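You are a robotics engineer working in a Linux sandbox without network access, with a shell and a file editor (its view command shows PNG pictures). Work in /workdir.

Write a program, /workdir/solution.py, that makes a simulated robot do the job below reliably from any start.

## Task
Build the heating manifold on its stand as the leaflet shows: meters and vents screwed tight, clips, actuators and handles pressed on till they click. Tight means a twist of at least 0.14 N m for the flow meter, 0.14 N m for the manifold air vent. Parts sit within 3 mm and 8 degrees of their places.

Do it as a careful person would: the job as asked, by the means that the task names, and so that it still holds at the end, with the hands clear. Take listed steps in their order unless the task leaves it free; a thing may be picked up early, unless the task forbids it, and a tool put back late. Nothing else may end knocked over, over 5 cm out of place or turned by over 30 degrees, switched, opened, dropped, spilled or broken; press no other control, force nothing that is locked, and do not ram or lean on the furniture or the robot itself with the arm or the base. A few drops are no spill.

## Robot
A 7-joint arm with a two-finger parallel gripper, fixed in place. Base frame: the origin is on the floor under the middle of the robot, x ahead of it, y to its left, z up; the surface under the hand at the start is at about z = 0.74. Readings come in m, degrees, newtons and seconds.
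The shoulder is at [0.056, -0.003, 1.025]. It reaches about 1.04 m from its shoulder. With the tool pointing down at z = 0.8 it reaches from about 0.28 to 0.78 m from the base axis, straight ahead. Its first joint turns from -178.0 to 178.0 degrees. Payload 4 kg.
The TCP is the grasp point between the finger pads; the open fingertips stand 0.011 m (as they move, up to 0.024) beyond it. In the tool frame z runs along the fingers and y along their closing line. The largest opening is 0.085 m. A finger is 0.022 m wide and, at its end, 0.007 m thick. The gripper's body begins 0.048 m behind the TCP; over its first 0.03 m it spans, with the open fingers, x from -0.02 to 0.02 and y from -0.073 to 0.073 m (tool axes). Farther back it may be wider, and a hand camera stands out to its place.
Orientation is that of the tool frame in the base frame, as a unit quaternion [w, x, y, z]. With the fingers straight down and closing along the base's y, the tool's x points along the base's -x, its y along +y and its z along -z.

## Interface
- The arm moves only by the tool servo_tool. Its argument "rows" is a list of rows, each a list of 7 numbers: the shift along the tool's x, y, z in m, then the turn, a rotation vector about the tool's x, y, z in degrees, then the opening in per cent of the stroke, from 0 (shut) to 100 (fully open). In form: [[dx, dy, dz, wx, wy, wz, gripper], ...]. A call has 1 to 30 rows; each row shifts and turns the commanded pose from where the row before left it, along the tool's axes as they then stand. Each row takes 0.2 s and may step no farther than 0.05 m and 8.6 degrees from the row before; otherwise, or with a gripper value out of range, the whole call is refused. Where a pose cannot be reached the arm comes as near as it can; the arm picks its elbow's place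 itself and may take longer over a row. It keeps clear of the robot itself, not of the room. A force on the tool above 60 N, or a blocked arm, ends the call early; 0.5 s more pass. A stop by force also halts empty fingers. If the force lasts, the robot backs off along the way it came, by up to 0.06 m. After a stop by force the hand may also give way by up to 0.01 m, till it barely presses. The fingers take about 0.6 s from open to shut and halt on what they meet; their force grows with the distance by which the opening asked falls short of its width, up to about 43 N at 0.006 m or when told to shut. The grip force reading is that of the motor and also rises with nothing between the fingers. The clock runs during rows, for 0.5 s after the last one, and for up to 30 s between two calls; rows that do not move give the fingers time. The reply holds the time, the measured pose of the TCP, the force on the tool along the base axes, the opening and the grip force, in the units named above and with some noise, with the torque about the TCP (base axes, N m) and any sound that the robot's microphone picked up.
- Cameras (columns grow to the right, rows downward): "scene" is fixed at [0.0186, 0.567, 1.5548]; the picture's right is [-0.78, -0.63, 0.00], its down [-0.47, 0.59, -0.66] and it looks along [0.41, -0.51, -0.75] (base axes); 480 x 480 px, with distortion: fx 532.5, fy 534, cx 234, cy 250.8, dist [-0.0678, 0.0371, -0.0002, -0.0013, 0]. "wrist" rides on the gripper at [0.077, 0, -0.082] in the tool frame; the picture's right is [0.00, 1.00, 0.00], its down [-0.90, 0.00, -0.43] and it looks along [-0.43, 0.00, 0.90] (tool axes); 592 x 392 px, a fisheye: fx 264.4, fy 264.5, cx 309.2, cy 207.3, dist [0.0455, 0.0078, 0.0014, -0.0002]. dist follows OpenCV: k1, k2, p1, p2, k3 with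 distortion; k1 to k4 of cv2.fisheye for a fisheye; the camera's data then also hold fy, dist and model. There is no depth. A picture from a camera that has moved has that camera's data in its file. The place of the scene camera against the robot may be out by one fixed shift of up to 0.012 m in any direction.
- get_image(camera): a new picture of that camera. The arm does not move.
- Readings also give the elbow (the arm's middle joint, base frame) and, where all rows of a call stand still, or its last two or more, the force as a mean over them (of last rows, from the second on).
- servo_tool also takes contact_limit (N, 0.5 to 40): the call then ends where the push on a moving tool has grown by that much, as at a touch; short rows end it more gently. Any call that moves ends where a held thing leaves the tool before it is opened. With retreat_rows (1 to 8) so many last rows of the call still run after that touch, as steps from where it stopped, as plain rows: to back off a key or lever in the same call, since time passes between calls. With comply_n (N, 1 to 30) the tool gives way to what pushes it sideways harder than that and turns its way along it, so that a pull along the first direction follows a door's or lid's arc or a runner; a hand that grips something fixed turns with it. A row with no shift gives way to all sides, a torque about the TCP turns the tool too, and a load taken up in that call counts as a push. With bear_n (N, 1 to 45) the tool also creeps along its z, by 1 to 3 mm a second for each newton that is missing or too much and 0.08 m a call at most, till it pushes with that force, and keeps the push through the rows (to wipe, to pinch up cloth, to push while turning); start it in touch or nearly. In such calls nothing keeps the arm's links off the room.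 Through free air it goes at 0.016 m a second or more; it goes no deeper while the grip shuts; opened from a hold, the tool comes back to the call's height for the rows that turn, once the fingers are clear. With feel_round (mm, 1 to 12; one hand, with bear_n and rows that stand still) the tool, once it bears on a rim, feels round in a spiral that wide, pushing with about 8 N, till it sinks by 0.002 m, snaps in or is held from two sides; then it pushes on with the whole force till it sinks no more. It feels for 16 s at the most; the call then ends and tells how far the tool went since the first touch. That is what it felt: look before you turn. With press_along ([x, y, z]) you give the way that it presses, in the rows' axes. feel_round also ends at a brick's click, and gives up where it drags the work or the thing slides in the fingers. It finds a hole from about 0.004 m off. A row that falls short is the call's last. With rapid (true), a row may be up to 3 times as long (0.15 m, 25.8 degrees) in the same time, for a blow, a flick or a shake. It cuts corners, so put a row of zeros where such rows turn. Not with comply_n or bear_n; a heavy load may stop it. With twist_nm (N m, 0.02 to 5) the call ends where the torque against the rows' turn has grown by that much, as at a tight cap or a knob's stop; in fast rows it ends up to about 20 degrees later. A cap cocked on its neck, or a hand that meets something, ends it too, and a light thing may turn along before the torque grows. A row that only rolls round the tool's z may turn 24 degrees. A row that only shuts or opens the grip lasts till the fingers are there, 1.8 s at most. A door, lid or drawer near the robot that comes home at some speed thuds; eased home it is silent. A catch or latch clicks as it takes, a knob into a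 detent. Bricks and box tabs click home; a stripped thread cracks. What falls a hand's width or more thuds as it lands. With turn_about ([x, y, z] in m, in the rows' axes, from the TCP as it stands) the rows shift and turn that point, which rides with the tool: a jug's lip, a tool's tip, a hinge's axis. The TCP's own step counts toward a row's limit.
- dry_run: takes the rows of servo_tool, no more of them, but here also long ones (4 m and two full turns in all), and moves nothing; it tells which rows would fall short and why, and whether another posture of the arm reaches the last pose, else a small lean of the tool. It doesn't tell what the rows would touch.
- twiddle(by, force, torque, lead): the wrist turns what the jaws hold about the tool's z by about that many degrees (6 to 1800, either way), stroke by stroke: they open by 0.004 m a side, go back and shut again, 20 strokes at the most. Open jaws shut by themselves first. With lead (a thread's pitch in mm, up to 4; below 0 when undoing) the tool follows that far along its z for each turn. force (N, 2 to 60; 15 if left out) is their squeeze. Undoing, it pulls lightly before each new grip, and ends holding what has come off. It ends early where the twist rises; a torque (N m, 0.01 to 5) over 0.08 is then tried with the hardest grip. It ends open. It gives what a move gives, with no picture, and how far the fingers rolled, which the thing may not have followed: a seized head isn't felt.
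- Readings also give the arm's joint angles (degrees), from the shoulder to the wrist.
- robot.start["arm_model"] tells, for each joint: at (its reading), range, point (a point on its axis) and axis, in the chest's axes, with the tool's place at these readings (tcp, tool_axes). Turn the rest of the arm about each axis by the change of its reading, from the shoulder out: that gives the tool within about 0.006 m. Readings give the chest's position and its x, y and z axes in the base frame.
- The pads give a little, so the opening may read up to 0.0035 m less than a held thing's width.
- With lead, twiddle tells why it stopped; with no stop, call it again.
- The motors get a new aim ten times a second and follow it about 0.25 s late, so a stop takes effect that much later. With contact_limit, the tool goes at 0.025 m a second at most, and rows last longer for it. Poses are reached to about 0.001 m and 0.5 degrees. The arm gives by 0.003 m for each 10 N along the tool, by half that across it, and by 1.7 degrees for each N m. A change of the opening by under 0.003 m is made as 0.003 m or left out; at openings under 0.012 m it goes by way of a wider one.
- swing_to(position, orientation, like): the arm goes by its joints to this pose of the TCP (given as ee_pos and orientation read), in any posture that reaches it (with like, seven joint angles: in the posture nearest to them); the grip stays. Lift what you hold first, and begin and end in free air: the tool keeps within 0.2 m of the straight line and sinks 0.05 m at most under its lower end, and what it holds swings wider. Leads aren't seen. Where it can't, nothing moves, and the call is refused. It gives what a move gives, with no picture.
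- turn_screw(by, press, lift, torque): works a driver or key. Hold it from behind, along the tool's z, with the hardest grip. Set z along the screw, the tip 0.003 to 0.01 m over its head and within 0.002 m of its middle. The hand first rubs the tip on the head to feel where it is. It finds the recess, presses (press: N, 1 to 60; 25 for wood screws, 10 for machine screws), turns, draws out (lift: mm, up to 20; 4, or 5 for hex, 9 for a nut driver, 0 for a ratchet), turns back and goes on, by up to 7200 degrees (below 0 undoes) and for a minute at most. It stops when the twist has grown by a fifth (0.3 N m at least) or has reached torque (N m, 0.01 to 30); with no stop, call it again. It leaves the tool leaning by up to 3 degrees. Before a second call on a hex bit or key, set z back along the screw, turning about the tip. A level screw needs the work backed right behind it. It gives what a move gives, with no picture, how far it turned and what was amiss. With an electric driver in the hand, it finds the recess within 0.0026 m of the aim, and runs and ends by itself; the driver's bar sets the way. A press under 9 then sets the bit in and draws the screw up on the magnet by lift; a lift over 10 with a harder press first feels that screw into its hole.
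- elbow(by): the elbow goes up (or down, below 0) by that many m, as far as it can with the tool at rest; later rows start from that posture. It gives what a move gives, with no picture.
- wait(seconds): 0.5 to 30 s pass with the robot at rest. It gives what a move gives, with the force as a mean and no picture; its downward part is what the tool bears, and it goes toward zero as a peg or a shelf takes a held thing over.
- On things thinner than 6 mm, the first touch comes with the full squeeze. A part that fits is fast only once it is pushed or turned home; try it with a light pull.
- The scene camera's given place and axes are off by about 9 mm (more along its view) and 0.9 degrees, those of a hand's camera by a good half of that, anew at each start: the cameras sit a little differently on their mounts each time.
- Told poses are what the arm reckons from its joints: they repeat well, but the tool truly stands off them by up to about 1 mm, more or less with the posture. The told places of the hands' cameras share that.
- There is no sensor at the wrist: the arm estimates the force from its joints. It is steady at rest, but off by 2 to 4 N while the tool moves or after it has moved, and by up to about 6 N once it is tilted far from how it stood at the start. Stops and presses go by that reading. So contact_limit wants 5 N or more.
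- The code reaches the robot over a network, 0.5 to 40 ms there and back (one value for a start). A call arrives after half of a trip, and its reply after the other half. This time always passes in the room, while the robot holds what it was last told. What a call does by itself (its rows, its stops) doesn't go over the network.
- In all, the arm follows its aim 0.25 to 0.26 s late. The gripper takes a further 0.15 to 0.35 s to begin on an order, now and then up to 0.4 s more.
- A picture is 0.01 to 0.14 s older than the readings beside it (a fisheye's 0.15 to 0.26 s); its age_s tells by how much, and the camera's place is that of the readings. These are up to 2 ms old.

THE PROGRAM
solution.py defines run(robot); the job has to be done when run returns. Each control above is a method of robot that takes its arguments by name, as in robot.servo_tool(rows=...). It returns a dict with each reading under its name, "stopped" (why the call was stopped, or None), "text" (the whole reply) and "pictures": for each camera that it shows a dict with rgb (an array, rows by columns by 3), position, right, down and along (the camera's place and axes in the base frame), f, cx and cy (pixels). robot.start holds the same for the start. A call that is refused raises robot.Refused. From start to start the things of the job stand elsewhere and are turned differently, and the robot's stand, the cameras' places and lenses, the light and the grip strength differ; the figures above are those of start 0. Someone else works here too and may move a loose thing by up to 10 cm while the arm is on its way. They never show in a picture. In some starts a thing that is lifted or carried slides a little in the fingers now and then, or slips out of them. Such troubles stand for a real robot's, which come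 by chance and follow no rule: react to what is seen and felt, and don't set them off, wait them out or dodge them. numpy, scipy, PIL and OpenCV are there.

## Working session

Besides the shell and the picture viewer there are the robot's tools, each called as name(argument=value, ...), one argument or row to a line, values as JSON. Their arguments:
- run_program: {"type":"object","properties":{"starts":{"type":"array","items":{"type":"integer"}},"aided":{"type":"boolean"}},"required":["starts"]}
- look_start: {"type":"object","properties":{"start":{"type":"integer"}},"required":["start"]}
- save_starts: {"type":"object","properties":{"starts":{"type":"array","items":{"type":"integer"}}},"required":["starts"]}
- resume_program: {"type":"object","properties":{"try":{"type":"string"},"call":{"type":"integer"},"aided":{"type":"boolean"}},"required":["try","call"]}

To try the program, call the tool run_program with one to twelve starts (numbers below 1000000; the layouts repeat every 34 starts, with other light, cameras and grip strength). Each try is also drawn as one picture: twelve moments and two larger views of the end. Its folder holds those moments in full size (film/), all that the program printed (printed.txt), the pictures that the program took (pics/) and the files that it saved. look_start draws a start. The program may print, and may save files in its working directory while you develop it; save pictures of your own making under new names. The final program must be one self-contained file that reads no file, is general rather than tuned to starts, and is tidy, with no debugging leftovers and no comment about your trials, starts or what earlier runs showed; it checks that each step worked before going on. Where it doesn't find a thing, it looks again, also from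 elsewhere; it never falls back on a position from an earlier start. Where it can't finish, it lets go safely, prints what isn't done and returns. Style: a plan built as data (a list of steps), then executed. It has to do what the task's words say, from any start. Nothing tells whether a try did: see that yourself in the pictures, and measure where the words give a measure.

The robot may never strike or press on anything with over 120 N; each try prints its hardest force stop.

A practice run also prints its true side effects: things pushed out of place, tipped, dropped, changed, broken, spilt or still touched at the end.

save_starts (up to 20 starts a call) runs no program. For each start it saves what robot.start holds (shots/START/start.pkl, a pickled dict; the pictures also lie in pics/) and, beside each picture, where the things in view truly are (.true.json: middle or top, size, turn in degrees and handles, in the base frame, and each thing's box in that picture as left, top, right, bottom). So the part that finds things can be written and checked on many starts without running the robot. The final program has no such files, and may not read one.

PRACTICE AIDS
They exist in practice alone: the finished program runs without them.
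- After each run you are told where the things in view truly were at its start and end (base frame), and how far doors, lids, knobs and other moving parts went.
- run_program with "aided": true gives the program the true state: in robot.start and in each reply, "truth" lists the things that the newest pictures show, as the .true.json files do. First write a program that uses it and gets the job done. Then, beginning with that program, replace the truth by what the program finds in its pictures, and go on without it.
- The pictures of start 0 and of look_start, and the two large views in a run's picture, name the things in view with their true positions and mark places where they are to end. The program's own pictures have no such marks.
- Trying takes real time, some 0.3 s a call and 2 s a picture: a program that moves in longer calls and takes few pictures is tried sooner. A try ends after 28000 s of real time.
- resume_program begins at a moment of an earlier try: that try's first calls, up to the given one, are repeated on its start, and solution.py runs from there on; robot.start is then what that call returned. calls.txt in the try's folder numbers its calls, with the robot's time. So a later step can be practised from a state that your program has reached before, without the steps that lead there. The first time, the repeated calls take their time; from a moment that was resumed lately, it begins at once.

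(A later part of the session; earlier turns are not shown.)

```bash
cd /workdir; cat src/f_find.py
```

```text
# ---------------------------------------------------------------- finding things by their colours

GONE, SURE, PLAIN = 0.2, 0.42, 0.7


def tones(rgb, bare):
    """Chroma and log lightness of each pixel against the bench around it; a mask tells where the bench may be bare."""
    small = cv2.resize(rgb, None, fx=0.25, fy=0.25, interpolation=cv2.INTER_AREA)
    light = np.log(small.mean(-1) + 6)
    bare = bare[2::4, 2::4]
    plain = bare if bare.sum() > 200 else small.mean(-1) > 25
    grey = np.median(small[plain], 0)
    for limit in (0.06, 0.03):
        tint = np.linalg.norm(chroma(small * grey.mean() / grey), axis=-1)
        plain = plain & (tint <= max(limit, np.percentile(tint[plain], 20)))
        grey = np.median(small[plain], 0)
    v, u = (np.indices(light.shape) - np.reshape(light.shape, (2, 1, 1)) / 2) / len(light)
    terms, level = np.stack([u * 0 + 1, u, v, u * u, u * v, v * v], -1), np.log(grey.mean() + 6)
    for spread in (0.25, 0.2, 0.15):
        A = (terms * (plain * np.exp(-0.5 * ((light - level) / spread) ** 2))[..., None]).reshape(-1, 6).T
        level = terms @ np.linalg.solve(A @ terms.reshape(-1, 6) + np.diag([1e-6] + [5] * 5), A @ light.ravel())
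    for spread in (0.12, 0.1):
        weight = bare * (tint < 0.03) * np.exp(-0.5 * ((light - level) / spread) ** 2)
        total, mass = (cv2.GaussianBlur(a, (0, 0), 7) for a in (weight * (light - level), weight))
        level = level + total / (mass + 0.1)
    level = cv2.resize(np.float32(level), rgb.shape[1::-1])
    rgb = cv2.GaussianBlur(rgb, (0, 0), 0.6)
    balanced, glare = rgb * (grey.mean() / grey), 0.25 * ramp(rgb.mean(-1), 205, 250)
    balanced += ramp(rgb, 232, 250) * (balanced.max(-1, keepdims=True) - balanced)
    return chroma(balanced * (110 / np.exp(level))[..., None]), np.log(balanced.mean(-1) + 6) - level + glare


def likenesses(colour, light):
    """Each pixel's number in a palette, and the log likelihood of each entry of the palette for each material.

    Vague is as good as the best material, the floor nearly as good as the best dull one."""
    steps = np.array([0.003, 0.003, 0.05])
    cells = np.round(np.dstack([colour, light]) / steps).reshape(-1, 3)
    _, first, numbers = np.unique(cells @ (1e6, 1e3, 1), return_index=True, return_inverse=True)
    palette, found = cells[first] * steps, []
    for a, b, lightness, *spread in MATERIAL_LOOKS[:VAGUE]:
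        along, off = unit((a, b)) if abs(a) > 0.1 else unit((1, 0.5)), palette - (a, b, lightness)
        d2 = ((np.c_[off[:, :2] @ along, off[:, :2] @ (-along[1], along[0]), off[:, 2]] / spread) ** 2).sum(1)
        found.append(np.log((1 + d2 / 5) ** -4 / np.prod(spread) + 8))
    found[0] = np.logaddexp(found[0], found[MATERIAL_INDEX["shade"]] - 1)
    found += [np.max(found, 0), np.max(found[:MATERIAL_INDEX["brass"]], 0) - 1]
    return numbers.astype(np.min_scalar_type(len(palette))), np.float32(found)


def grain(colour, light):
    """How plainly an edge runs through each pixel, as a complex number whose angle is twice that of the edge."""
    layers = np.float32(np.dstack([light, colour * 3]))
    slope = (cv2.Sobel(layers, -1, 0, 1) - 1j * cv2.Sobel(layers, -1, 1, 0)) / 8
    doubled = (slope ** 2).sum(-1) / ((np.abs(slope) ** 2).sum(-1) + 0.06 ** 2)
    doubled = np.dstack([doubled.real, doubled.imag])
    return np.int8(60 * (cv2.GaussianBlur(doubled, (0, 0), 0.6) + cv2.GaussianBlur(doubled, (0, 0), 2.5))).reshape(-1, 2)


class Study:
    """A view, with the likeness of each pixel to each material and with what the known things account for."""

    def __init__(self, view, bodies, stand=None):
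        rows, columns = view.rgb.shape[:2]
        pixels = np.stack(np.meshgrid(np.arange(0.5, columns, 2), np.arange(0.5, rows, 2)), -1).reshape(-1, 2)
        self.view, self.rays, self.usable = view, np.float32(view.rays(pixels)), view.shows(pixels)
        self.layers, self.reach = {}, None
        self.bench = np.float32(BENCH - view.eye[2]) / self.rays[:, 2].clip(None, -0.2)
        self.on_bench = self.rays[:, 2] < -0.2
        if stand is not None:
            self.on_bench &= BENCH_TOP.outside(apply(inverse(stand), view.eye + self.rays * self.bench[:, None])) < 0
        looks = tones(np.float32(view.rgb), self.picture(self.usable & (self.render(bodies)[1] == 0)))
        (self.entry, self.likeness), self.grain = likenesses(*looks), grain(*looks)

    def picture(self, values):
        """A picture of full size from one value per ray."""
        return values.reshape(len(self.view.rgb) // 2, -1).repeat(2, 0).repeat(2, 1)

    def render(self, bodies):
        """The depth and the material that the bodies, the hand and the bench give to each ray."""
        depth, material = self.bench.copy(), np.where(self.on_bench, 0, FLOOR)
        for shape, T in hiding(bodies)(self.view):
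            if (shape, T.tobytes()) not in self.layers:
                d, m, _, which = first_hits(self.view, self.rays, [(shape, T)])
                k = np.nonzero(which == 0)[0]
                self.layers[shape, T.tobytes()] = np.int32(k), np.float32(d[k]), np.uint8(m[k])
            k, d, m = self.layers[shape, T.tobytes()]
            nearer = d < depth[k]
            depth[k[nearer]], material[k[nearer]] = d[nearer], m[nearer]
        return depth, material

    def expecting(self, bodies):
        """This study, with the bodies as the known things."""
        depth, material = self.render(bodies)
        reach = (depth + 6 * MM) ** 2 * self.usable
        if not np.array_equal(reach, self.reach):
            self.reach, self.known = reach, np.zeros(len(self.entry), np.float32)
            for m in np.unique(material):
                there = cv2.dilate(self.picture(np.uint8(material == m)), np.ones((3, 3))).ravel()
                np.maximum(self.known, self.likeness[m].take(self.entry) * there, out=self.known)
        return self

    def locate(self, points):
        """The pixel of each point, exactly and by its number, and whether nothing known hides the point."""
        (rows, columns, _), pixels, to = self.view.rgb.shape, self.view.project(points), points - np.float32(self.view.eye)
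        x, y = (np.int32(pixels[..., k] + 0.5).clip(0, size - 1) for k, size in enumerate((columns, rows)))
        return pixels, y * columns + x, np.einsum("...k,...k", to, to) < self.reach.take(y // 2 * (columns // 2) + x // 2)

    def like(self, material, numbers):
        return self.likeness.take(np.int32(material) * self.likeness.shape[1] + self.entry.take(numbers))

    def grain_at(self, numbers):
        return (self.grain.take(numbers, 0) / np.float32(60)).view(np.complex64)[..., 0]

    def gain(self, points, material):
        """How much better than the known things a material at each point accounts for its pixel, and if it shows."""
        _, numbers, shown = self.locate(points)
        return (self.like(material, numbers) - self.known.take(numbers)).clip(-3, 3) * shown, shown

    def edges_along(self, points, directions):
        pixels, numbers, shown = self.locate(points)
        way = (self.view.project(points + directions * MM) - pixels) @ [1, 1j]
        return (self.grain_at(numbers) * way.conj() ** 2).real / (np.abs(way) ** 2 + 0.02) * shown

    def clarity(self, points):
        """How well points are seen from here: 1 at an easy distance and angle, falling to 0."""
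        to = self.view.eye - points
        distance = np.linalg.norm(to, axis=-1)
        return np.minimum(0.35 / distance, 1) ** 2 * ramp(to[..., 2] / distance, 0.25, 0.6) * self.locate(points)[2]


def evidence(shape, poses, studies):
    """For each pose, the gain summed over all that shows of the shape, and the share of the shape that shows."""
    points, normals, material = shape.facets
    R = np.float32(poses[:, :3, :3])
    placed = points @ R.swapaxes(1, 2) + np.float32(poses[:, None, :3, 3])
    total, seen = np.zeros(len(poses)), np.zeros(len(poses))
    for study in studies:
        toward = np.float32(unit(study.view.eye - placed.mean(1)))
        facing = np.maximum(np.einsum("nk,nkj->nj", toward, R) @ normals.T, 0)
        gain, shown = study.gain(placed, material)
        total, seen = total + (gain * facing).sum(1), seen + (shown * facing).sum(1)
    return total, seen


def edge_evidence(shape, poses, studies):
    """For each pose, how well the pictures' edges run along those of the shape."""
    points, directions, sides, sharp = shape.ridges
    R, origins, total = np.float32(poses[:, :3, :3]), np.float32(poses[:, :3, 3]), 0
    for study in studies:
        toward = np.einsum("nk,nkj->nj", np.float32(study.view.eye) - origins, R) - np.float32(shape.centre)
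        one, other = toward @ sides[:, 0].T > 0, toward @ sides[:, 1].T > 0
        drawn = (one != other) + np.float32(0.4) * (one & other & sharp)
        n, k = np.nonzero(drawn)
        turned = [np.einsum("nij,nj->ni", R[n], a[k]) for a in (points, directions)]
        total = total + np.bincount(n, study.edges_along(turned[0] + origins[n], turned[1]) * drawn[n, k], len(R)) / drawn.sum(1).mean()
    return total


def clearest(studies, shape, centre, most):
    probes = centre + np.array([(0, 0, 1), (1, 0, 0.5), (-1, 0, 0.5), (0, 1, 0.5), (0, -1, 0.5)]) * min(shape.radius, 0.1) * [0.6, 0.6, 0.3]
    clarity = np.array([study.clarity(probes).mean() for study in studies])
    return [studies[i] for i in np.argsort(-clarity)[:most] if clarity[i] > 0.2 * clarity.max()]


def likely_places(kind, studies, grid):
    """Points of a grid on the bench at which the kind's colours show and are not accounted for, the likeliest first."""
    shape = kind.shape
    points = np.float32(grid + Z * apply(kind.resting(kind.rests[0], (0, 0, 0)), shape.facets[0])[:, 2].mean())
    materials, total, mass = [MATERIAL_INDEX[name] for name in kind.colours], 0, 0.3
    for study in studies:
        clarity, numbers = study.clarity(points)[..., None], study.locate(points)[1][..., None]
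        own = study.like(materials, numbers)
        plain = ramp(own - study.like(VAGUE, numbers), -1.5, -0.5) * ramp(own - study.known.take(numbers), 0.3, 2)
        total, mass = total + clarity * plain * (0.1 + np.abs(study.grain_at(numbers))), mass + clarity
    cell = np.linalg.norm(grid[0, 1] - grid[0, 0])
    heat = np.atleast_3d(cv2.GaussianBlur(np.float32(total / mass), (0, 0), shape.radius / 2.5 / cell)).prod(-1) ** (1 / len(materials))
    while heat.max() > 0.004:
        place = grid[np.unravel_index(heat.argmax(), heat.shape)]
        yield place
        heat[np.linalg.norm(grid - place, axis=-1) < min(shape.radius * 1.2, 0.07)] = 0


def dropped(shape, poses, ground):
    """The poses, let down or lifted till the shape rests on the ground."""
    points = shape.skin(max(6, round(shape.radius / 8 / MM))) @ poses[:, :3, :3].swapaxes(1, 2) + poses[:, None, :3, 3]
    poses = poses.copy()
    poses[:, 2, 3] -= (points[..., 2] - ground.under(points)).min(1)
    return poses


def search(kind, place, studies, ground):
    """The pose near a place that best fits the colours and edges in the pictures."""
    rng, shape = np.random.default_rng(0), kind.shape
    extent = np.maximum(np.ptp(shape.corners, axis=0) / 2, max(0.015, shape.radius / 4))

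    def shaken(poses, count, way, yaw, tilt):
        poses = poses.repeat(count, 0)
        keep = (np.arange(len(poses)) % count > 0)[:, None]
        R = Rotation.from_rotvec(keep * rng.normal(0, (tilt, tilt, yaw), (len(poses), 3)), degrees=True).as_matrix()
        centres = np.einsum("nij,nj->ni", poses[:, :3, :3], shape.centre + keep * rng.normal(0, way * extent, (len(poses), 3)))
        centres += poses[:, :3, 3]
        poses[:, :3, :3] = R @ poses[:, :3, :3]
        poses[:, :3, 3] = centres - poses[:, :3, :3] @ shape.centre
        return dropped(shape, poses, ground)

    starts = np.array([kind.resting(rest, place, yaw) for rest in kind.rests for yaw in range(0, 360, 15)])
    count = 2000 // len(starts)
    poses = shaken(starts, count, 0.45, 5, 0)
    for keep, scale in ((24, 1), (16, 0.7), (10, 0.5), (6, 0.3), (3, 0.15), (1, 0)):
        score = (evidence(shape, poses, studies)[0] + 3 * edge_evidence(shape, poses, studies)).reshape(-1, count)
        best = np.argsort(-score.max(1))[:keep]
        poses, count = poses[best * count + score[best].argmax(1)], 400 // keep
        if scale:
            poses = shaken(poses, count, 0.22 * scale, 8 * scale, 4 * scale * bool(kind.grips))
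    return poses[0]


def hiding(bodies):
    """What may hide a thing in a view: the given bodies and the hand."""
    return lambda view: [*bodies, *((shape, view.tool) for shape in hand_in_view(round(view.width / MM)))]


def respun(kind, T, like):
    """The same pose of a round part, but named so that it is not spun against another."""
    return T @ turn(Z, heading(T[:3, :3].T @ like[:3, 0])) if kind.spins > 2 else T


def judged(kind, T, studies):
    """A thing in that pose, with how well colours and edges bear it out (about 1 if they do) and how much of it shows."""
    (colours,), (seen,) = evidence(kind.shape, T[None], studies)
    colours, edges = colours / (seen + 0.25), np.max(edge_evidence(kind.shape, T[None], studies), initial=0) / (seen + 0.25)
    if "black" in kind.colours:             # black in the light looks like a shadow, but for its sharp edges
        colours, edges = colours + 1.5, min(edges, 0.85) ** 3
    if kind in (METER, VENT) and T[2, 2] > 0.98:            # upright, they turn their sides from the light
        colours += 0.7
    return Thing(kind, T, float(max(colours, 0) * edges / kind.plain), float(seen))


def at_rest(kind, T):
    """The nearest pose in which a thing rests on the bare bench, and how far off that is (about 1: as far as a fit errs)."""
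    T = levelled(kind, T)
    rest = min(kind.rests, key=lambda rest: angle(T[2, :3], rest[2, :3]))
    lift = apply(T, kind.shape.corners)[:, 2].min() - BENCH
    level = kind.resting(rest, np.r_[apply(T, kind.shape.centre)[:2], BENCH], heading(T[:3, :3] @ rest[0, :3]))
    return level, max(lift / (2.5 * MM), angle(T[2, :3], rest[2, :3]) / (3 if kind is METER else 5))


def refined(kind, T, studies, bodies):
    """The thing near a pose, fitted to the edges in the clearest of the studies."""
    near = clearest(studies, kind.shape, apply(T, kind.shape.centre), 5)
    views, others, level, off, support = [study.view for study in near], hiding(bodies), T, 0, 0
    if kind.grips and len(near) > 1:
        free, support = fit(kind.shape, T, views, (3, 3, 1.5, 2, 2, 5), others)
        T = respun(kind, free, T)
        level, off = at_rest(kind, T) if kind in SMALL_PARTS else (T, np.inf)
    if near and off < 3:
        offsets = [0 * X] + [way * 4 * MM for way in (X, -X, Y, -Y) if kind is CLIP or len(near) == 1 and kind in SMALL_PARTS]
        fits = [fit(kind.shape, pose(offset) @ level, views, (3, 3, 0, 0, 0, 5), others, (6, 3) if level is T else (5, 3))
                for offset in offsets]
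        best = max(fits, key=lambda result: result[1] + 0.03 * (result is fits[0]))
        if off < 1 or best[1] > 0.9 * support:
            T = respun(kind, best[0], level)
    return judged(kind, T, near)


def either_way(kind, T, studies, bodies):
    """As refined; but a bar looks much the same end for end, in the other colour and, when lying, on its other side."""
    thing = refined(kind, T, studies, bodies)
    near = clearest(studies, kind.shape, thing.centre, 5)
    if kind not in BARS.values() or len(near) < 2:
        return thing
    if kind is not max(BARS.values(), key=lambda bar: evidence(bar.shape, thing.T[None], near)[0][0]):
        return Thing(kind, T, 0, thing.seen)
    if thing.T[2, 2] < 0.8:
        thing = max(thing, refined(kind, thing.T @ UPSIDE_DOWN, studies, bodies), key=lambda bar: bar.sure)
    return max(thing, refined(kind, thing.T @ turn(Z, 180), studies, bodies), key=lambda bar: fit(
        BAR_ENDS, bar.T, [study.view for study in near], (0.5,) * 6, hiding([*bodies, bar.body]), (3,))[1])


def find(kind, count, studies, grid, ground, bodies, sockets=()):
    """What may be things of a kind that the known bodies do not account for, the surest first; also those in sockets."""
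    studies = [study.expecting(bodies) for study in studies]
    found = [refined(kind, T, studies, bodies) for T in sockets]
    for tried, place in enumerate(itertools.islice(likely_places(kind, studies, grid), count + 10) if studies else ()):
        good = [thing for thing in found if thing.sure > SURE]
        if len(good) >= count and tried > count + 1:
            break
        near = clearest(studies, kind.shape, place, 3)
        if near and not any(kind.shape.outside(apply(inverse(thing.T), place + Z * 0.01)) < 0.012 for thing in good):
            new = either_way(kind, search(kind, place, near, ground), studies, bodies)
            if not any(new.sure <= thing.sure and overlap(new, thing) for thing in found):
                found = [thing for thing in found if not overlap(new, thing)] + [new]
    return sorted(found, key=lambda thing: -thing.sure)


def overlap(one, other):
    inside = other.kind.shape.outside(apply(inverse(other.T) @ one.T, one.kind.shape.facets[0])) < 2 * MM
    return inside.mean() > 0.2 or np.linalg.norm(one.centre - other.centre) < 0.012
```

```bash
cd /workdir; cat src/h_hand.py
```

```text
# ---------------------------------------------------------------- picking up and setting down

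TIGHT = 0.2                             # N m
GENTLY, SLACK = 3 * MM, 8               # how far under its width a small part is gripped; the least force of a grip (N)


class Stuck(Setback):
    """A part stays where it is under a light pull."""


class Load:
    """What the fingers hold, with its pose H in the tool frame. Where its edges showed as it was gripped tells how it slides."""

    def __init__(self, thing, width, H, view, bodies):
        self.thing, self.width, shape = thing, width, thing.kind.shape
        others = [*bodies, *((fingers, view.tool) for fingers in finger_shapes(round(view.width / MM)))]
        if lean_of(view.tool) < 15:
            H = self.as_seen(H, view, lambda _: others)
        points, pixels, normals, change, _ = outline(shape, view.tool @ H, view, others, 1.5)
        offsets, scores = edge_profiles(view, pixels, normals, 0 * change, 2.5)
        plain = scores[:, 0] > 0.15
        self.points, self.normals = apply(inverse(view.tool @ H), points[plain]), normals[plain]
        self.H, self.bias, self.down = H, normals[plain] * offsets[plain, :1], -view.tool[2, :3]

    def as_seen(self, H, view, others):
        """H, or where the picture plainly shows the thing to stand along the pads."""
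        def tried(offset, play):
            T = view.tool @ at(offset) @ H
            return fit(self.thing.kind.shape, T, [view], (play, 0.35, 0, 0, 0, 0), others, (5, 3), view.tool[:3, :3])

        T, support = max((tried(offset, 0.35) for offset in (0, -3, 3, -6, 6)), key=lambda result: result[1])
        log('  grip', self.thing.kind.name, round(tried(0, 0)[1], 2), round(support, 2), round((inverse(view.tool) @ T - H)[0, 3] / MM, 1)) if support > tried(0, 0)[1] + 0.1 else 0  # DBG
        return shift((inverse(view.tool) @ T - H)[0, 3]) @ H if support > tried(0, 0)[1] + 0.2 else H

    def traced(self, view, H, play):
        """The pose near H in which the edges show again, and the share of them that do. play: how unsure H is."""
        pads, gone = Z * fingertip(self.width) * 0.7, np.zeros(3)
        stiffness = len(self.points) / 40 / (play * np.array([MM, MM, np.radians(2)])) ** 2
        for reach in (5, 3):
            points = apply(view.tool @ H, self.points)
            pixels = view.project(points)
            gain = np.stack([((view.project(points + e * 1e-4) - pixels) * self.normals).sum(1) / 1e-4 for e in view.tool[:3, :3].T], 1)
            J = np.c_[gain[:, 0], gain[:, 2], np.cross(apply(H, self.points) - pads, gain)[:, 1]]
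            profiles = edge_profiles(view, pixels + self.bias, self.normals, np.zeros((len(points), 3)), reach)
            x, support = agree(J, *profiles, stiffness, -gone, reach / 2)
            H, gone = nudged(H, np.array([x[0], 0, x[1], 0, x[2], 0]), pads), gone + x
        return H, float(support.mean())

    @property
    def dangles(self):
        """Whether it is a bar held by a port, which swings far under its own weight."""
        return self.thing.kind in BARS.values() and abs(self.H[1, 0]) > 0.9

    def swung(self, view):
        """The pose that shows best among all swings about the pads."""
        hand, pads = [(shape, view.tool) for shape in hand_in_view(round(view.width / MM))], apply(self.H, Z * 25 * MM)
        starts = [view.tool @ nudged(self.H, np.r_[0, 0, 0, Y * np.radians(swing)], pads) for swing in range(-72, 73, 6)]
        fits = [fit(self.thing.kind.shape, T, [view], (1.5, 0.3, 1.5, 0.3, 2, 0.3), lambda _: hand, (6, 3), view.tool[:3, :3]) for T in starts]
        log('  swung', [round(f[1], 2) for f in fits])  # DBG
        return inverse(view.tool) @ max(fits, key=lambda result: result[1])[0]

    def follow(self, view):
        """Bring the pose up to date, if the picture plainly shows that the load has slid down or turned."""
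        if self.dangles and self.traced(view, self.H, 0.1)[1] < 0.4:
            self.H = self.swung(view)
            return
        if len(self.points) < 20:
            return
        pads, down = Z * fingertip(self.width) * 0.7, -view.tool[2, :3]
        slides = [unit(way * (1, 0, 1)) * MM * length for way in (down, self.down) for length in (0, 2.5, 5, 7.5, 10)]
        before, best = self.H, self.traced(view, self.H, 0.1)[1] + 0.05
        still = best - 0.05  # DBG
        for slide, swing in itertools.product(np.unique(np.round(slides, 4), axis=0), (0, -8, 8, -16, 16)):
            H, support = self.traced(view, nudged(before, np.r_[slide, Y * np.radians(swing)], pads), 0.7)
            support -= 0.006 * (np.linalg.norm(slide) / MM + abs(swing))
            if support > best:
                self.H, best = H, support
        self.down = down
        kind = self.thing.kind  # DBG
        log('  inhand', kind.name, len(self.points), round(still, 2), *([] if self.H is before else ['SLID', round(best, 2), np.round((apply(self.H @ inverse(before), pads) - pads) / MM, 1), np.round(Rotation.from_matrix((self.H @ inverse(before))[:3, :3]).as_rotvec(degrees=True)[1], 1)]))  # DBG
        keep('inhand', kind.name, before, self.H, self.width)  # DBG


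class Hand:
    def __init__(self, arm, scene):
        self.arm, self.scene, self.load = arm, scene, None

    def reach_round(self, thing, grasp):
        """Bring the open fingers round a thing, after a last look at it."""
        arm, scene = self.arm, self.scene
        arm.travel(scene.terrain(), shift(z=HOVER) @ thing.T @ grasp.G, grasp.joints)
        arm.jaws(grasp.opening)
        now = scene.rejudged(thing, [scene.study(scene.view())])
        moved = np.linalg.norm(apply(now.T, grasp.G[:3, 3]) - apply(thing.T, grasp.G[:3, 3]))
        log('  hover', thing.kind.name, round(now.sure, 2), round(now.seen, 2), np.round((now.centre - thing.centre) / MM, 1), round(angle(now.T[:3, 0], thing.T[:3, 0]), 1))  # DBG
        if now.sure < GONE / 2 and now.seen > 0.3 and thing.on_bench or now.sure > GONE and moved > 6 * MM:
            raise Setback(f"the {thing.kind.name} is not where it was")
        if now.sure > GONE:
            thing.T = now.T
        goal = thing.T @ grasp.G
        arm.settle(shift(z=0.03) @ goal)
        if arm.lower(0.03) and arm.tool[2, 3] > goal[2, 3] + 3 * MM:
            raise Setback("the fingers meet something")
        arm.hold()

    def grip(self, opening):
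        """Close the fingers to an opening, and all the way if they are slack there."""
        self.arm.jaws(opening)
        self.arm.hold(2)
        if opening and self.arm.squeeze < SLACK:
            self.grip(0)

    def pick(self, thing, grasp):
        arm, small = self.arm, thing.kind in SMALL_PARTS
        self.reach_round(thing, grasp)
        x, _, z = (inverse(arm.tool) @ thing.T @ grasp.G)[:3, 3]
        self.grip(grasp.width - GENTLY if small and thing.on_bench else 0)
        if not -5 * MM < arm.width - grasp.width < 3 * MM:
            if arm.width < 3 * MM:
                self.scene.missed(thing)
            arm.jaws(grasp.opening)
            raise Setback(f"the fingers did not close well on the {thing.kind.name}")
        self.load = Load(thing, grasp.width, shift(x, 0, z) @ inverse(grasp.G), self.scene.view(), self.scene.bodies(thing))
        keep('grip', thing.kind.name, self.load.H, self.scene.mount)  # DBG
        arm.load = apply(self.load.H, thing.kind.shape.skin(10))
        self.scene.forget(thing)
        pull, step = (6, 0.7 * MM) if small and not thing.on_bench else (20, 5 * MM)
        if arm.move(shift(z=0.015) @ arm.aim, step, contact_limit=pull) and not self.slipped():
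            self.let_go(thing.T)
            raise Stuck(f"the {thing.kind.name} is stuck")
        self.check_load()
        arm.rise(0.04)
        self.check_load()
        if self.load.dangles:
            self.look_at_load()

    def slipped(self):
        if self.arm.opening and self.arm.squeeze < SLACK:
            self.grip(self.arm.opening)
        return self.arm.width < self.load.width - 7 * MM

    def check_load(self):
        if self.slipped():
            raise Setback(f"the {self.load.thing.kind.name} has slipped out")

    def look_at_load(self):
        """See how the load sits between the fingers now. Returns the view."""
        view = self.scene.view()
        self.check_load()
        self.load.follow(view)
        self.arm.load = apply(self.load.H, self.load.thing.kind.shape.skin(10))
        return view

    def carry(self, T, joints, height):
        """Take the load to a height over a pose. Returns a view from there."""
        self.arm.travel(self.scene.terrain(), shift(z=height + 0.01) @ T @ inverse(self.load.H), joints)
        return self.look_at_load()

    def lower_to(self, T, height, beyond):
        """Lower the load from a height over a pose till it bears, or that far beyond. Returns how far over the pose it stays."""
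        goal = T @ inverse(self.load.H)
        width = self.load.width
        if np.isinf(self.scene.terrain().strain((shift(z=3 * MM) @ goal)[None], width, width + PLAY)[0][0]):
            raise Setback("the hand has no room there, as it now holds the part")
        self.arm.settle(shift(z=height) @ goal)
        touched = self.arm.lower(height + beyond)
        self.arm.hold(3)
        self.check_load()
        log('  set', self.load.thing.kind.name, touched, np.round((self.arm.tool - goal)[:3, 3] / MM, 1), self.arm.force, self.arm.heard)  # DBG
        return self.arm.tool[2, 3] - goal[2, 3]

    def let_go(self, T):
        """Leave the load in a pose, and lift the hand off it."""
        thing = self.load.thing
        self.arm.jaws(self.load.width + PLAY * 1.4)
        self.arm.hold(2)
        thing.T, self.load, self.arm.load = T, None, NO_LOAD
        self.scene.things.append(thing)
        self.arm.rise(0.06, 0.012)

    def put_down(self, T, joints):
        self.carry(T, joints, 0.025)
        if self.lower_to(T, 0.02, 0.012) > 8 * MM:
            raise Setback("something is in the way on the bench")
        self.let_go(T)

    def shift_thing(self, thing, move):
        self.pick(thing, move.grasp)
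        self.put_down(move.T, move.joints)
        thing.tries = 0

    def push(self, thing, tool, joints, way):
        """Slide a thing along with the shut fingertips."""
        arm = self.arm
        arm.jaws(0)
        self.scene.mishaps.append(tool)
        arm.travel(self.scene.terrain(), shift(z=HOVER) @ tool, joints)
        arm.settle(shift(z=0.025) @ tool)
        if not arm.lower(0.025) or arm.tool[2, 3] < tool[2, 3] + 2 * MM:
            leads, skin = np.outer(np.arange(40) * MM, unit(way)), apply(thing.T, thing.kind.shape.skin(4))
            lead = leads[(finger_shapes(0)[0].outside(apply(inverse(tool), skin - leads[:, None])).min(1) < 0).argmax()]
            arm.move(pose(lead + way + Z * MM) @ arm.aim, 0.004, contact_limit=12)
            thing.T = pose((arm.tool - tool)[:3, 3] * (1, 1, 0) - lead) @ thing.T
            arm.move(pose(-unit(way) * 3 * MM) @ arm.aim)
        arm.rise(0.06, 0.01)

    def feel_in(self):
        """Let the load feel round for its hole. Returns how far it sank."""
        arm, before = self.arm, self.arm.tool[2, 3]
        arm.hold(10, bear_n=8, feel_round=3, press_along=(-arm.tool[2, :3]).tolist())
        arm.aim = arm.tool
        arm.hold(2)
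        return before - arm.tool[2, 3]

    def bear_down(self, thing):
        """Press on a part with the shut fingertips, harder and harder, till it clicks. Returns whether they met it."""
        arm, rolls = self.arm, (90, 270) if thing.kind in HANDLES.values() else (0, 90, 180, 270)
        top = apply(thing.T, Z * (1 - thing.kind.shape.cast(Z, -Z[None])[0][0])) + Z * fingertip(0)
        tools = np.array([pose(top) @ turn(Z, heading(thing.T[:3, 0]) + roll) @ DOWN for roll in rolls])
        cost, joints = self.scene.terrain(thing).strain(shift(z=3 * MM) @ tools, 0, 0)
        k = (cost + np.abs(joints - arm.joints).sum(1) / 400).argmin()
        if np.isinf(cost[k]):
            raise Setback(f"no room to press the {thing.kind.name}")
        arm.jaws(0)
        arm.travel(self.scene.terrain(), shift(z=0.025) @ tools[k], joints[k])
        arm.settle(shift(z=0.015) @ tools[k])
        arm.lower(0.021, 6)
        met = arm.tool[2, 3] > tools[k, 2, 3] - 4 * MM
        log('  touch', thing.kind.name, np.round((arm.tool - tools[k])[:3, 3] / MM, 1))  # DBG
        for force in range(15, 46, 6):
            if met and "snap" not in arm.heard and "pop" not in arm.heard:
                arm.hold(8, bear_n=force)
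        log('  press', thing.kind.name, np.round((arm.tool - tools[k])[:3, 3] / MM, 1), arm.force, arm.heard)  # DBG
        arm.rise(0.06)
        return met

    def press(self, thing):
        """Press a part on. A click after a pop may be that of another part, and does not count."""
        if not self.bear_down(thing):
            self.scene.forget(thing)
            raise Setback(f"the {thing.kind.name} is not on its seat")
        if "snap" not in self.arm.heard or "pop" in self.arm.heard:
            raise Setback(f"the {thing.kind.name} does not click")

    def screw(self, thing):
        """Turn a part in from above till the twist tells that it is tight."""
        arm, terrain = self.arm, self.scene.terrain(thing)
        ways = grasps(thing, terrain, lean=0)
        tight = [np.isinf(terrain.strain(np.array([thing.T @ at(z=-5) @ way.G @ turn(Z, roll) for roll in (-45, -20, 20, 45)]),
                                         way.width, way.width + 0.01)[0]).sum() for way in ways]
        if not ways:
            raise Setback(f"no room to turn the {thing.kind.name}")
        way = ways[np.argmin(tight)]
        self.reach_round(thing, way)
        z = arm.tool[2, 3]  # DBG
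        for _ in range(4):
            stopped = arm.order(arm.robot.twiddle, by=1080, force=15, torque=TIGHT, lead=1.5)["stopped"]
            if stopped:
                break
        log('  screw', thing.kind.name, min(tight), stopped, round((arm.tool[2, 3] - z) / MM, 1), arm.heard)  # DBG
        arm.aim = arm.tool
        arm.jaws(way.width + PLAY * 1.4)
        arm.hold(2)
        arm.rise(0.06, 0.012)
        if "torque asked" not in (stopped or ""):
            raise Setback(f"the {thing.kind.name} does not get tight")

    def lay_down(self):
        """Leave the load on a free spot of the bench, in whichever rest the present grip allows."""
        scene, load = self.scene, self.load
        self.look_at_load()
        held = [Grasp(inverse(load.H), load.width, 0, joints=self.arm.joints)]
        moves_by_drop = (move_aside(load.thing, at(z=drop) @ scene.stand.T, scene.terrain(), held) for drop in (0, 3, 7, 15))
        move = next(filter(None, moves_by_drop), None)
        if move is None:
            raise Setback(f"no place to lay the {load.thing.kind.name} down")
        self.put_down(move.T, move.joints)

    def back_off(self):
        self.arm.aim = self.arm.tool
        if self.arm.tool[2, 3] < self.scene.terrain().under(self.arm.tool[:3, 3], 44) + 0.07:
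            self.arm.rise(0.05, 0.01)

    def stand_clear(self):
        self.scene.look_at(self.scene.stand.centre, 0.4)

    def recover(self, seats):
        """After a setback: rise clear, lay down what the fingers still hold, or look for it, also on the seats."""
        arm, scene = self.arm, self.scene
        for _ in range(3):
            if not (self.load and self.slipped()):
                scene.mishaps += [arm.bound_for, arm.tool]
            self.back_off()
            if self.load and not self.slipped():
                with contextlib.suppress(*TROUBLES):
                    self.lay_down()
            if not self.load:
                return
            if self.slipped():
                break
        else:
            arm.lower(arm.tool[2, 3] - BENCH)
            if not self.slipped():
                return self.let_go(arm.tool @ self.load.H)
            self.back_off()
        kind, self.load, arm.load = self.load.thing.kind, None, NO_LOAD
        scene.search_for(kind, np.r_[arm.tool[:2, 3], BENCH], seats)
```

```bash
cd /workdir; cat src/i_job.py
```

```text
# ---------------------------------------------------------------- the job

@dataclass(eq=False)
class Step:
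    """One part to mount: on what and where, from how high it is lowered and how high it may then stand (mm), how it is fixed."""
    kind: Kind
    on: Kind
    place: np.ndarray
    lead_in: float
    proud: float
    fix: object = None


PLAN = [
    [Step(BARS[c], STAND, at(0, BAR_Y[c], BAR_Z[c]), 45, 4) for c in BARS],
    [Step(CLIP, bar, at(x, 0, -11) @ turn(Z, 90), 38, 5, Hand.press) for bar in BARS.values() for x in (-SADDLE_X, SADDLE_X)],
    [Step(HANDLES[c], BARS[c], at(STEM_X, 0, 23), 18, 6, Hand.press) for c in BARS],
    [Step(METER, BARS["red"], at(x, 0, 16), 22, 8, Hand.screw) for x in PORTS_X],
    [Step(RING, BARS["red"], at(x, 0, 40), 48, 4) for x in PORTS_X],
    [Step(VENT, bar, at(VENT_X, 0, 16), 22, 8, Hand.screw) for bar in BARS.values()],
    [Step(ACTUATOR, BARS["blue"], at(x, 0, 19), 18, 5, Hand.press) for x in PORTS_X],
]
STEPS = [step for stage in PLAN for step in stage]
TRIES = 6


class Job:
    def __init__(self, robot):
        self.arm = Arm(robot)
        self.scene = Scene(self.arm)
        self.hand = Hand(self.arm, self.scene)
        self.done = {}

    def base(self, step):
        return next((thing for thing in self.scene.all(step.on) if not thing.loose), None)

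    def seat(self, step):
        base = self.base(step)
        return (base.T if base else self.seat(next(other for other in STEPS if other.kind is step.on))) @ step.place

    def seated(self, step, thing):
        """Whether a part stands on the seat of a step."""
        kind, seat = step.kind, self.seat(step)
        offs = [apply(T, kind.shape.corners) - apply(seat, kind.shape.corners)
                for T in spins_of(kind, respun(kind, levelled(kind, thing.T), seat))]
        return any(np.abs(off[:, :2]).max() < 3 * MM and -3 * MM < off[:, 2].min() and off[:, 2].max() < step.proud * MM for off in offs)

    def free_seats(self):
        return [Thing(step.kind, self.seat(step)) for step in STEPS if step not in self.done and self.base(step)]

    def loose(self, *kinds):
        return [thing for thing in self.scene.things if thing.loose and thing.kind in kinds]

    def terrain_when_built(self, *without):
        return Terrain(self.scene.bodies(*without) + [(step.kind.shape, self.seat(step)) for step in STEPS], self.scene.mishaps)

    def put_aside(self, thing):
        """Take a part to a free spot. Returns whether that could be done."""
        scene = self.scene
        for looked in (False, True):
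            thing.T, terrain = levelled(thing.kind, thing.T), scene.terrain(thing)
            move = thing in scene.things and move_aside(thing, scene.stand.T, self.terrain_when_built(thing), terrain=terrain)
            if not move or np.abs(move.T - thing.T)[:3, 3].max() < 0.03:
                return False
            if not looked:
                scene.examine(thing.centre, thing)
        log('ASIDE', thing.kind.name, np.round(thing.centre / MM), np.round(move.T[:3, 3] / MM))  # DBG
        self.hand.shift_thing(thing, move)
        return True

    def shut_in(self, thing):
        """Whether a part lies where the manifold would make it hard to pick up."""
        if thing not in self.scene.things or np.linalg.norm(thing.centre - self.scene.stand.centre) > 0.25:
            return False
        thing.T = levelled(thing.kind, thing.T)
        now, later = (min([grasp.cost for grasp in grasps(thing, terrain, thing.T, most=2)], default=np.inf)
                      for terrain in (self.scene.terrain(thing), self.terrain_when_built(thing, *self.loose(*BARS.values()))))
        log('  room', thing.kind.name, np.round((inverse(self.scene.stand.T) @ thing.T)[:3, 3] / MM), round(now, 1), round(later, 1))  # DBG
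        return later > min(now + 2.5, 8)

    def clear_room(self):
        """Move the parts that the manifold would shut in."""
        for _ in range(4):
            moved = [self.attempt(self.move_away, thing) for thing in self.loose(*SMALL_PARTS) if self.shut_in(thing)]
            if all(result is False for result in moved):
                return

    def move_away(self, thing):
        return self.put_aside(thing) or self.push_aside(thing)

    def next_move(self, step, thing):
        """The next move of a part toward its seat, and whether it ends there."""
        thing.T, seat, terrain = levelled(thing.kind, thing.T), self.seat(step), self.scene.terrain(thing)
        move = move_to_seat(thing, seat, terrain)
        return move or move_toward_seat(thing, seat, self.scene.stand.T, terrain), move is not None

    def push_aside(self, thing):
        """Push a part to where it lies more handily. Returns whether that could be done."""
        scene, thing.tries = self.scene, 0
        for looked in (False, True):
            push = thing in self.loose(*SMALL_PARTS) and way_to_push(thing, scene.stand.T, scene.terrain(thing), scene.terrain())
            if not push:
                return False
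            if not looked:
                scene.examine(thing.centre, thing)
        log('PUSH', thing.kind.name, np.round(thing.centre / MM), np.round(push[2] / MM), int(lean_of(push[0])))  # DBG
        self.hand.push(thing, *push)
        scene.examine(thing.centre, thing)
        return True

    def make_room(self, thing):
        """Move a thing that can't be taken as it lies, or one next to it. Returns whether that could be done."""
        near = [other for other in self.loose(*SMALL_PARTS) if np.linalg.norm(other.centre - thing.centre) < 0.1]
        near.sort(key=lambda other: np.linalg.norm(other.centre - thing.centre))
        return any(map(self.put_aside, near)) or any(map(self.push_aside, near))

    def in_the_way(self, step):
        """The other loose parts that lie on the seat of a step; of the bars, also one that lies beneath it."""
        skin = apply(self.seat(step), step.kind.shape.skin(6))
        return [thing for thing in self.loose(*SMALL_PARTS, *BARS.values()) if thing.kind is not step.kind and (
            Terrain([thing.body]).under(skin, 2) > (skin[:, 2] - MM if thing.kind in SMALL_PARTS else BENCH + MM)).any()]

    def clear_seat(self, step):
        for thing in self.in_the_way(step):
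            if not self.put_aside(thing) and thing in self.scene.things and thing.kind in SMALL_PARTS:
                raise Setback(f"the place of the {step.kind.name} is not free")

    def choose(self, step):
        """The part for a step that is nearest to its seat and can be picked up, if any can."""
        scene, seat = self.scene, self.seat(step)
        if not self.loose(step.kind):
            scene.search_for(step.kind, np.r_[seat[:2, 3], BENCH], self.free_seats())
        parts = sorted(self.loose(step.kind), key=lambda thing: np.linalg.norm(thing.centre - seat[:3, 3]))
        if not parts:
            scene.enough[step.kind] = 0.65 * scene.enough.get(step.kind, SURE)
            raise Setback(f"no {step.kind.name} is found")
        return next((thing for thing in parts if len(parts) == 1 or self.seated(step, thing) or self.next_move(step, thing)[0]), parts[0])

    def get_ready(self, step):
        """Move a part till one more move takes it to its seat, with a close look before each. Returns it and that move.

        One that stands on the seat needs no move, unless it has been tried in vain as it stands."""
        scene, thing = self.scene, None
        for _ in range(10):
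            thing = thing if thing in scene.things else self.choose(step)
            scene.examine(thing.centre, thing, thing.kind.shape.radius)
            if thing not in scene.things or thing.tries >= 2 and self.push_aside(thing):
                continue
            move, last = (None, True) if not thing.tries and self.seated(step, thing) else self.next_move(step, thing)
            thing.tries += bool(move or last)
            log('MOVE', thing.kind.name, last, *(['cost %.1f' % move.cost, 'lean', int(lean_of(thing.T @ move.grasp.G)), int(lean_of(move.T @ move.grasp.G)), 'w', round(move.grasp.width / MM), np.round(thing.centre / MM), int(angle(thing.T[:3, 2], Z)), np.round(move.T[:3, 3] / MM)] if move else ['NONE']))  # DBG
            if last:
                return thing, move
            if move:
                self.hand.shift_thing(thing, move)
            elif not self.make_room(thing):
                break
        raise Setback(f"no {step.kind.name} can be brought to its place")

    def fit_on(self, step, move):
        """Lower the part in the hand onto its seat, aiming anew if it does not go on."""
        hand, spin, height = self.hand, inverse(self.seat(step)) @ move.T, step.lead_in * MM
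        for again in range(3):
            view = hand.carry(self.seat(step) @ spin, move.joints, height)
            seat, self.arm.heard = self.scene.refitted(self.base(step), view, hand.load) @ step.place @ spin, ""
            over = hand.lower_to(seat, height, 0.008)
            if over > step.proud * MM and again and step.on is not STAND:
                over -= hand.feel_in()
                log('  felt', round(over / MM, 1))  # DBG
            if -6 * MM < over < step.proud * MM:
                return hand.let_go(shift(z=max(over, 0)) @ seat)
            self.arm.rise(height - over + 0.01, 0.01)
        raise Setback(f"the {step.kind.name} does not go on")

    def mount(self, step):
        """Set a part on and fix it. Till it is fixed it counts as loose, so that a later try may take it off again."""
        self.clear_seat(step)
        thing, move = self.get_ready(step)
        self.arm.heard = ""
        try:
            if move:
                self.hand.pick(thing, move.grasp)
                self.fit_on(step, move)
                thing.tries = 0
        except Stuck:
            if np.linalg.norm(thing.centre - apply(self.seat(step), step.kind.shape.centre)) > step.proud * MM:
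                raise
            self.arm.heard = "snap"         # it has taken hold on its seat already
        if step.fix:
            step.fix(self.hand, thing)
        thing.T, thing.loose = shift(z=(self.seat(step) - thing.T)[2, 3]) @ thing.T, False
        self.done[step] = thing
        self.scene.view()  # DBG
        log('DONE', step.kind.name, STEPS.index(step), 'resume', self.arm.robot.n - 1)  # DBG
        keep('scene', [(x.kind.name, x.kind.shape.radius, x.T, x.loose) for x in self.scene.things], self.scene.mount, {STEPS.index(s): self.scene.things.index(self.done[s]) for s in self.done}, self.arm.robot.n - 1)  # DBG

    def check_bars(self):
        """Measure how the bars sit, and make room for the next steps. A bar that does not sit right is to be mounted anew."""
        scene = self.scene
        studies = [scene.study(view) for view in scene.measure_manifold()]
        for step in [step for step in PLAN[0] if step in self.done]:
            now = scene.rejudged(self.done[step], studies)
            log('  bar', round(now.sure, 2), np.round((inverse(self.seat(step)) @ now.T)[:3, 3] / MM, 1), round(angle(now.T[:3, 0], self.seat(step)[:3, 0]), 1), round(angle(now.T[:3, 2], Z), 1), self.seated(step, now))  # DBG
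            if now.sure < GONE or not self.seated(step, now):
                self.done.pop(step).loose = True
        if scene.missing():
            scene.search_bench()
        self.clear_room()

    def check_clips(self):
        """Something has popped: press the clips once more. One that is gone is to be mounted anew."""
        for step in [step for step in self.done if step.kind is CLIP]:
            self.arm.heard = ""
            if not self.hand.bear_down(self.done[step]):
                self.scene.forget(self.done.pop(step))
        self.arm.popped = False

    def attempt(self, action, *arguments):
        """What an action returns, or None after a setback."""
        try:
            return action(*arguments)
        except TROUBLES as setback:
            print("Setback:", setback)
            log('SETBACK', setback, '' if isinstance(setback, Setback) else 'BUG ' + __import__('traceback').format_exc())  # DBG
        for _ in range(3):
            with contextlib.suppress(*TROUBLES):
                return self.hand.recover(self.free_seats())

    def due(self):
        """The steps that are left of the first unfinished stage."""
        return next(filter(None, ([step for step in stage if step not in self.done] for stage in PLAN)), [])

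    def build(self):
        self.scene.survey()
        self.clear_room()
        tries = dict.fromkeys(STEPS, 0)
        while steps := [step for step in self.due() if tries[step] < 2 * TRIES]:
            step = min(steps, key=lambda step: (tries[step] // TRIES, len(self.in_the_way(step))))
            tries[step] += 1
            self.attempt(self.mount, step)
            if self.arm.popped:
                self.attempt(self.check_clips)
            if step in PLAN[0] and any(other is not step for other in self.done):
                self.attempt(self.check_bars)


def run(robot):
    robot = Proxy(robot)  # DBG
    job = Job(robot)
    try:
        job.build()
        job.hand.stand_clear()
    except TROUBLES as setback:
        print("Given up:", setback)
        log('GIVEN UP', __import__('traceback').format_exc())  # DBG
    left = [step.kind.name for step in STEPS if step not in job.done]
    print("Not done: " + ", ".join(left) if left else "The manifold is built.")
```

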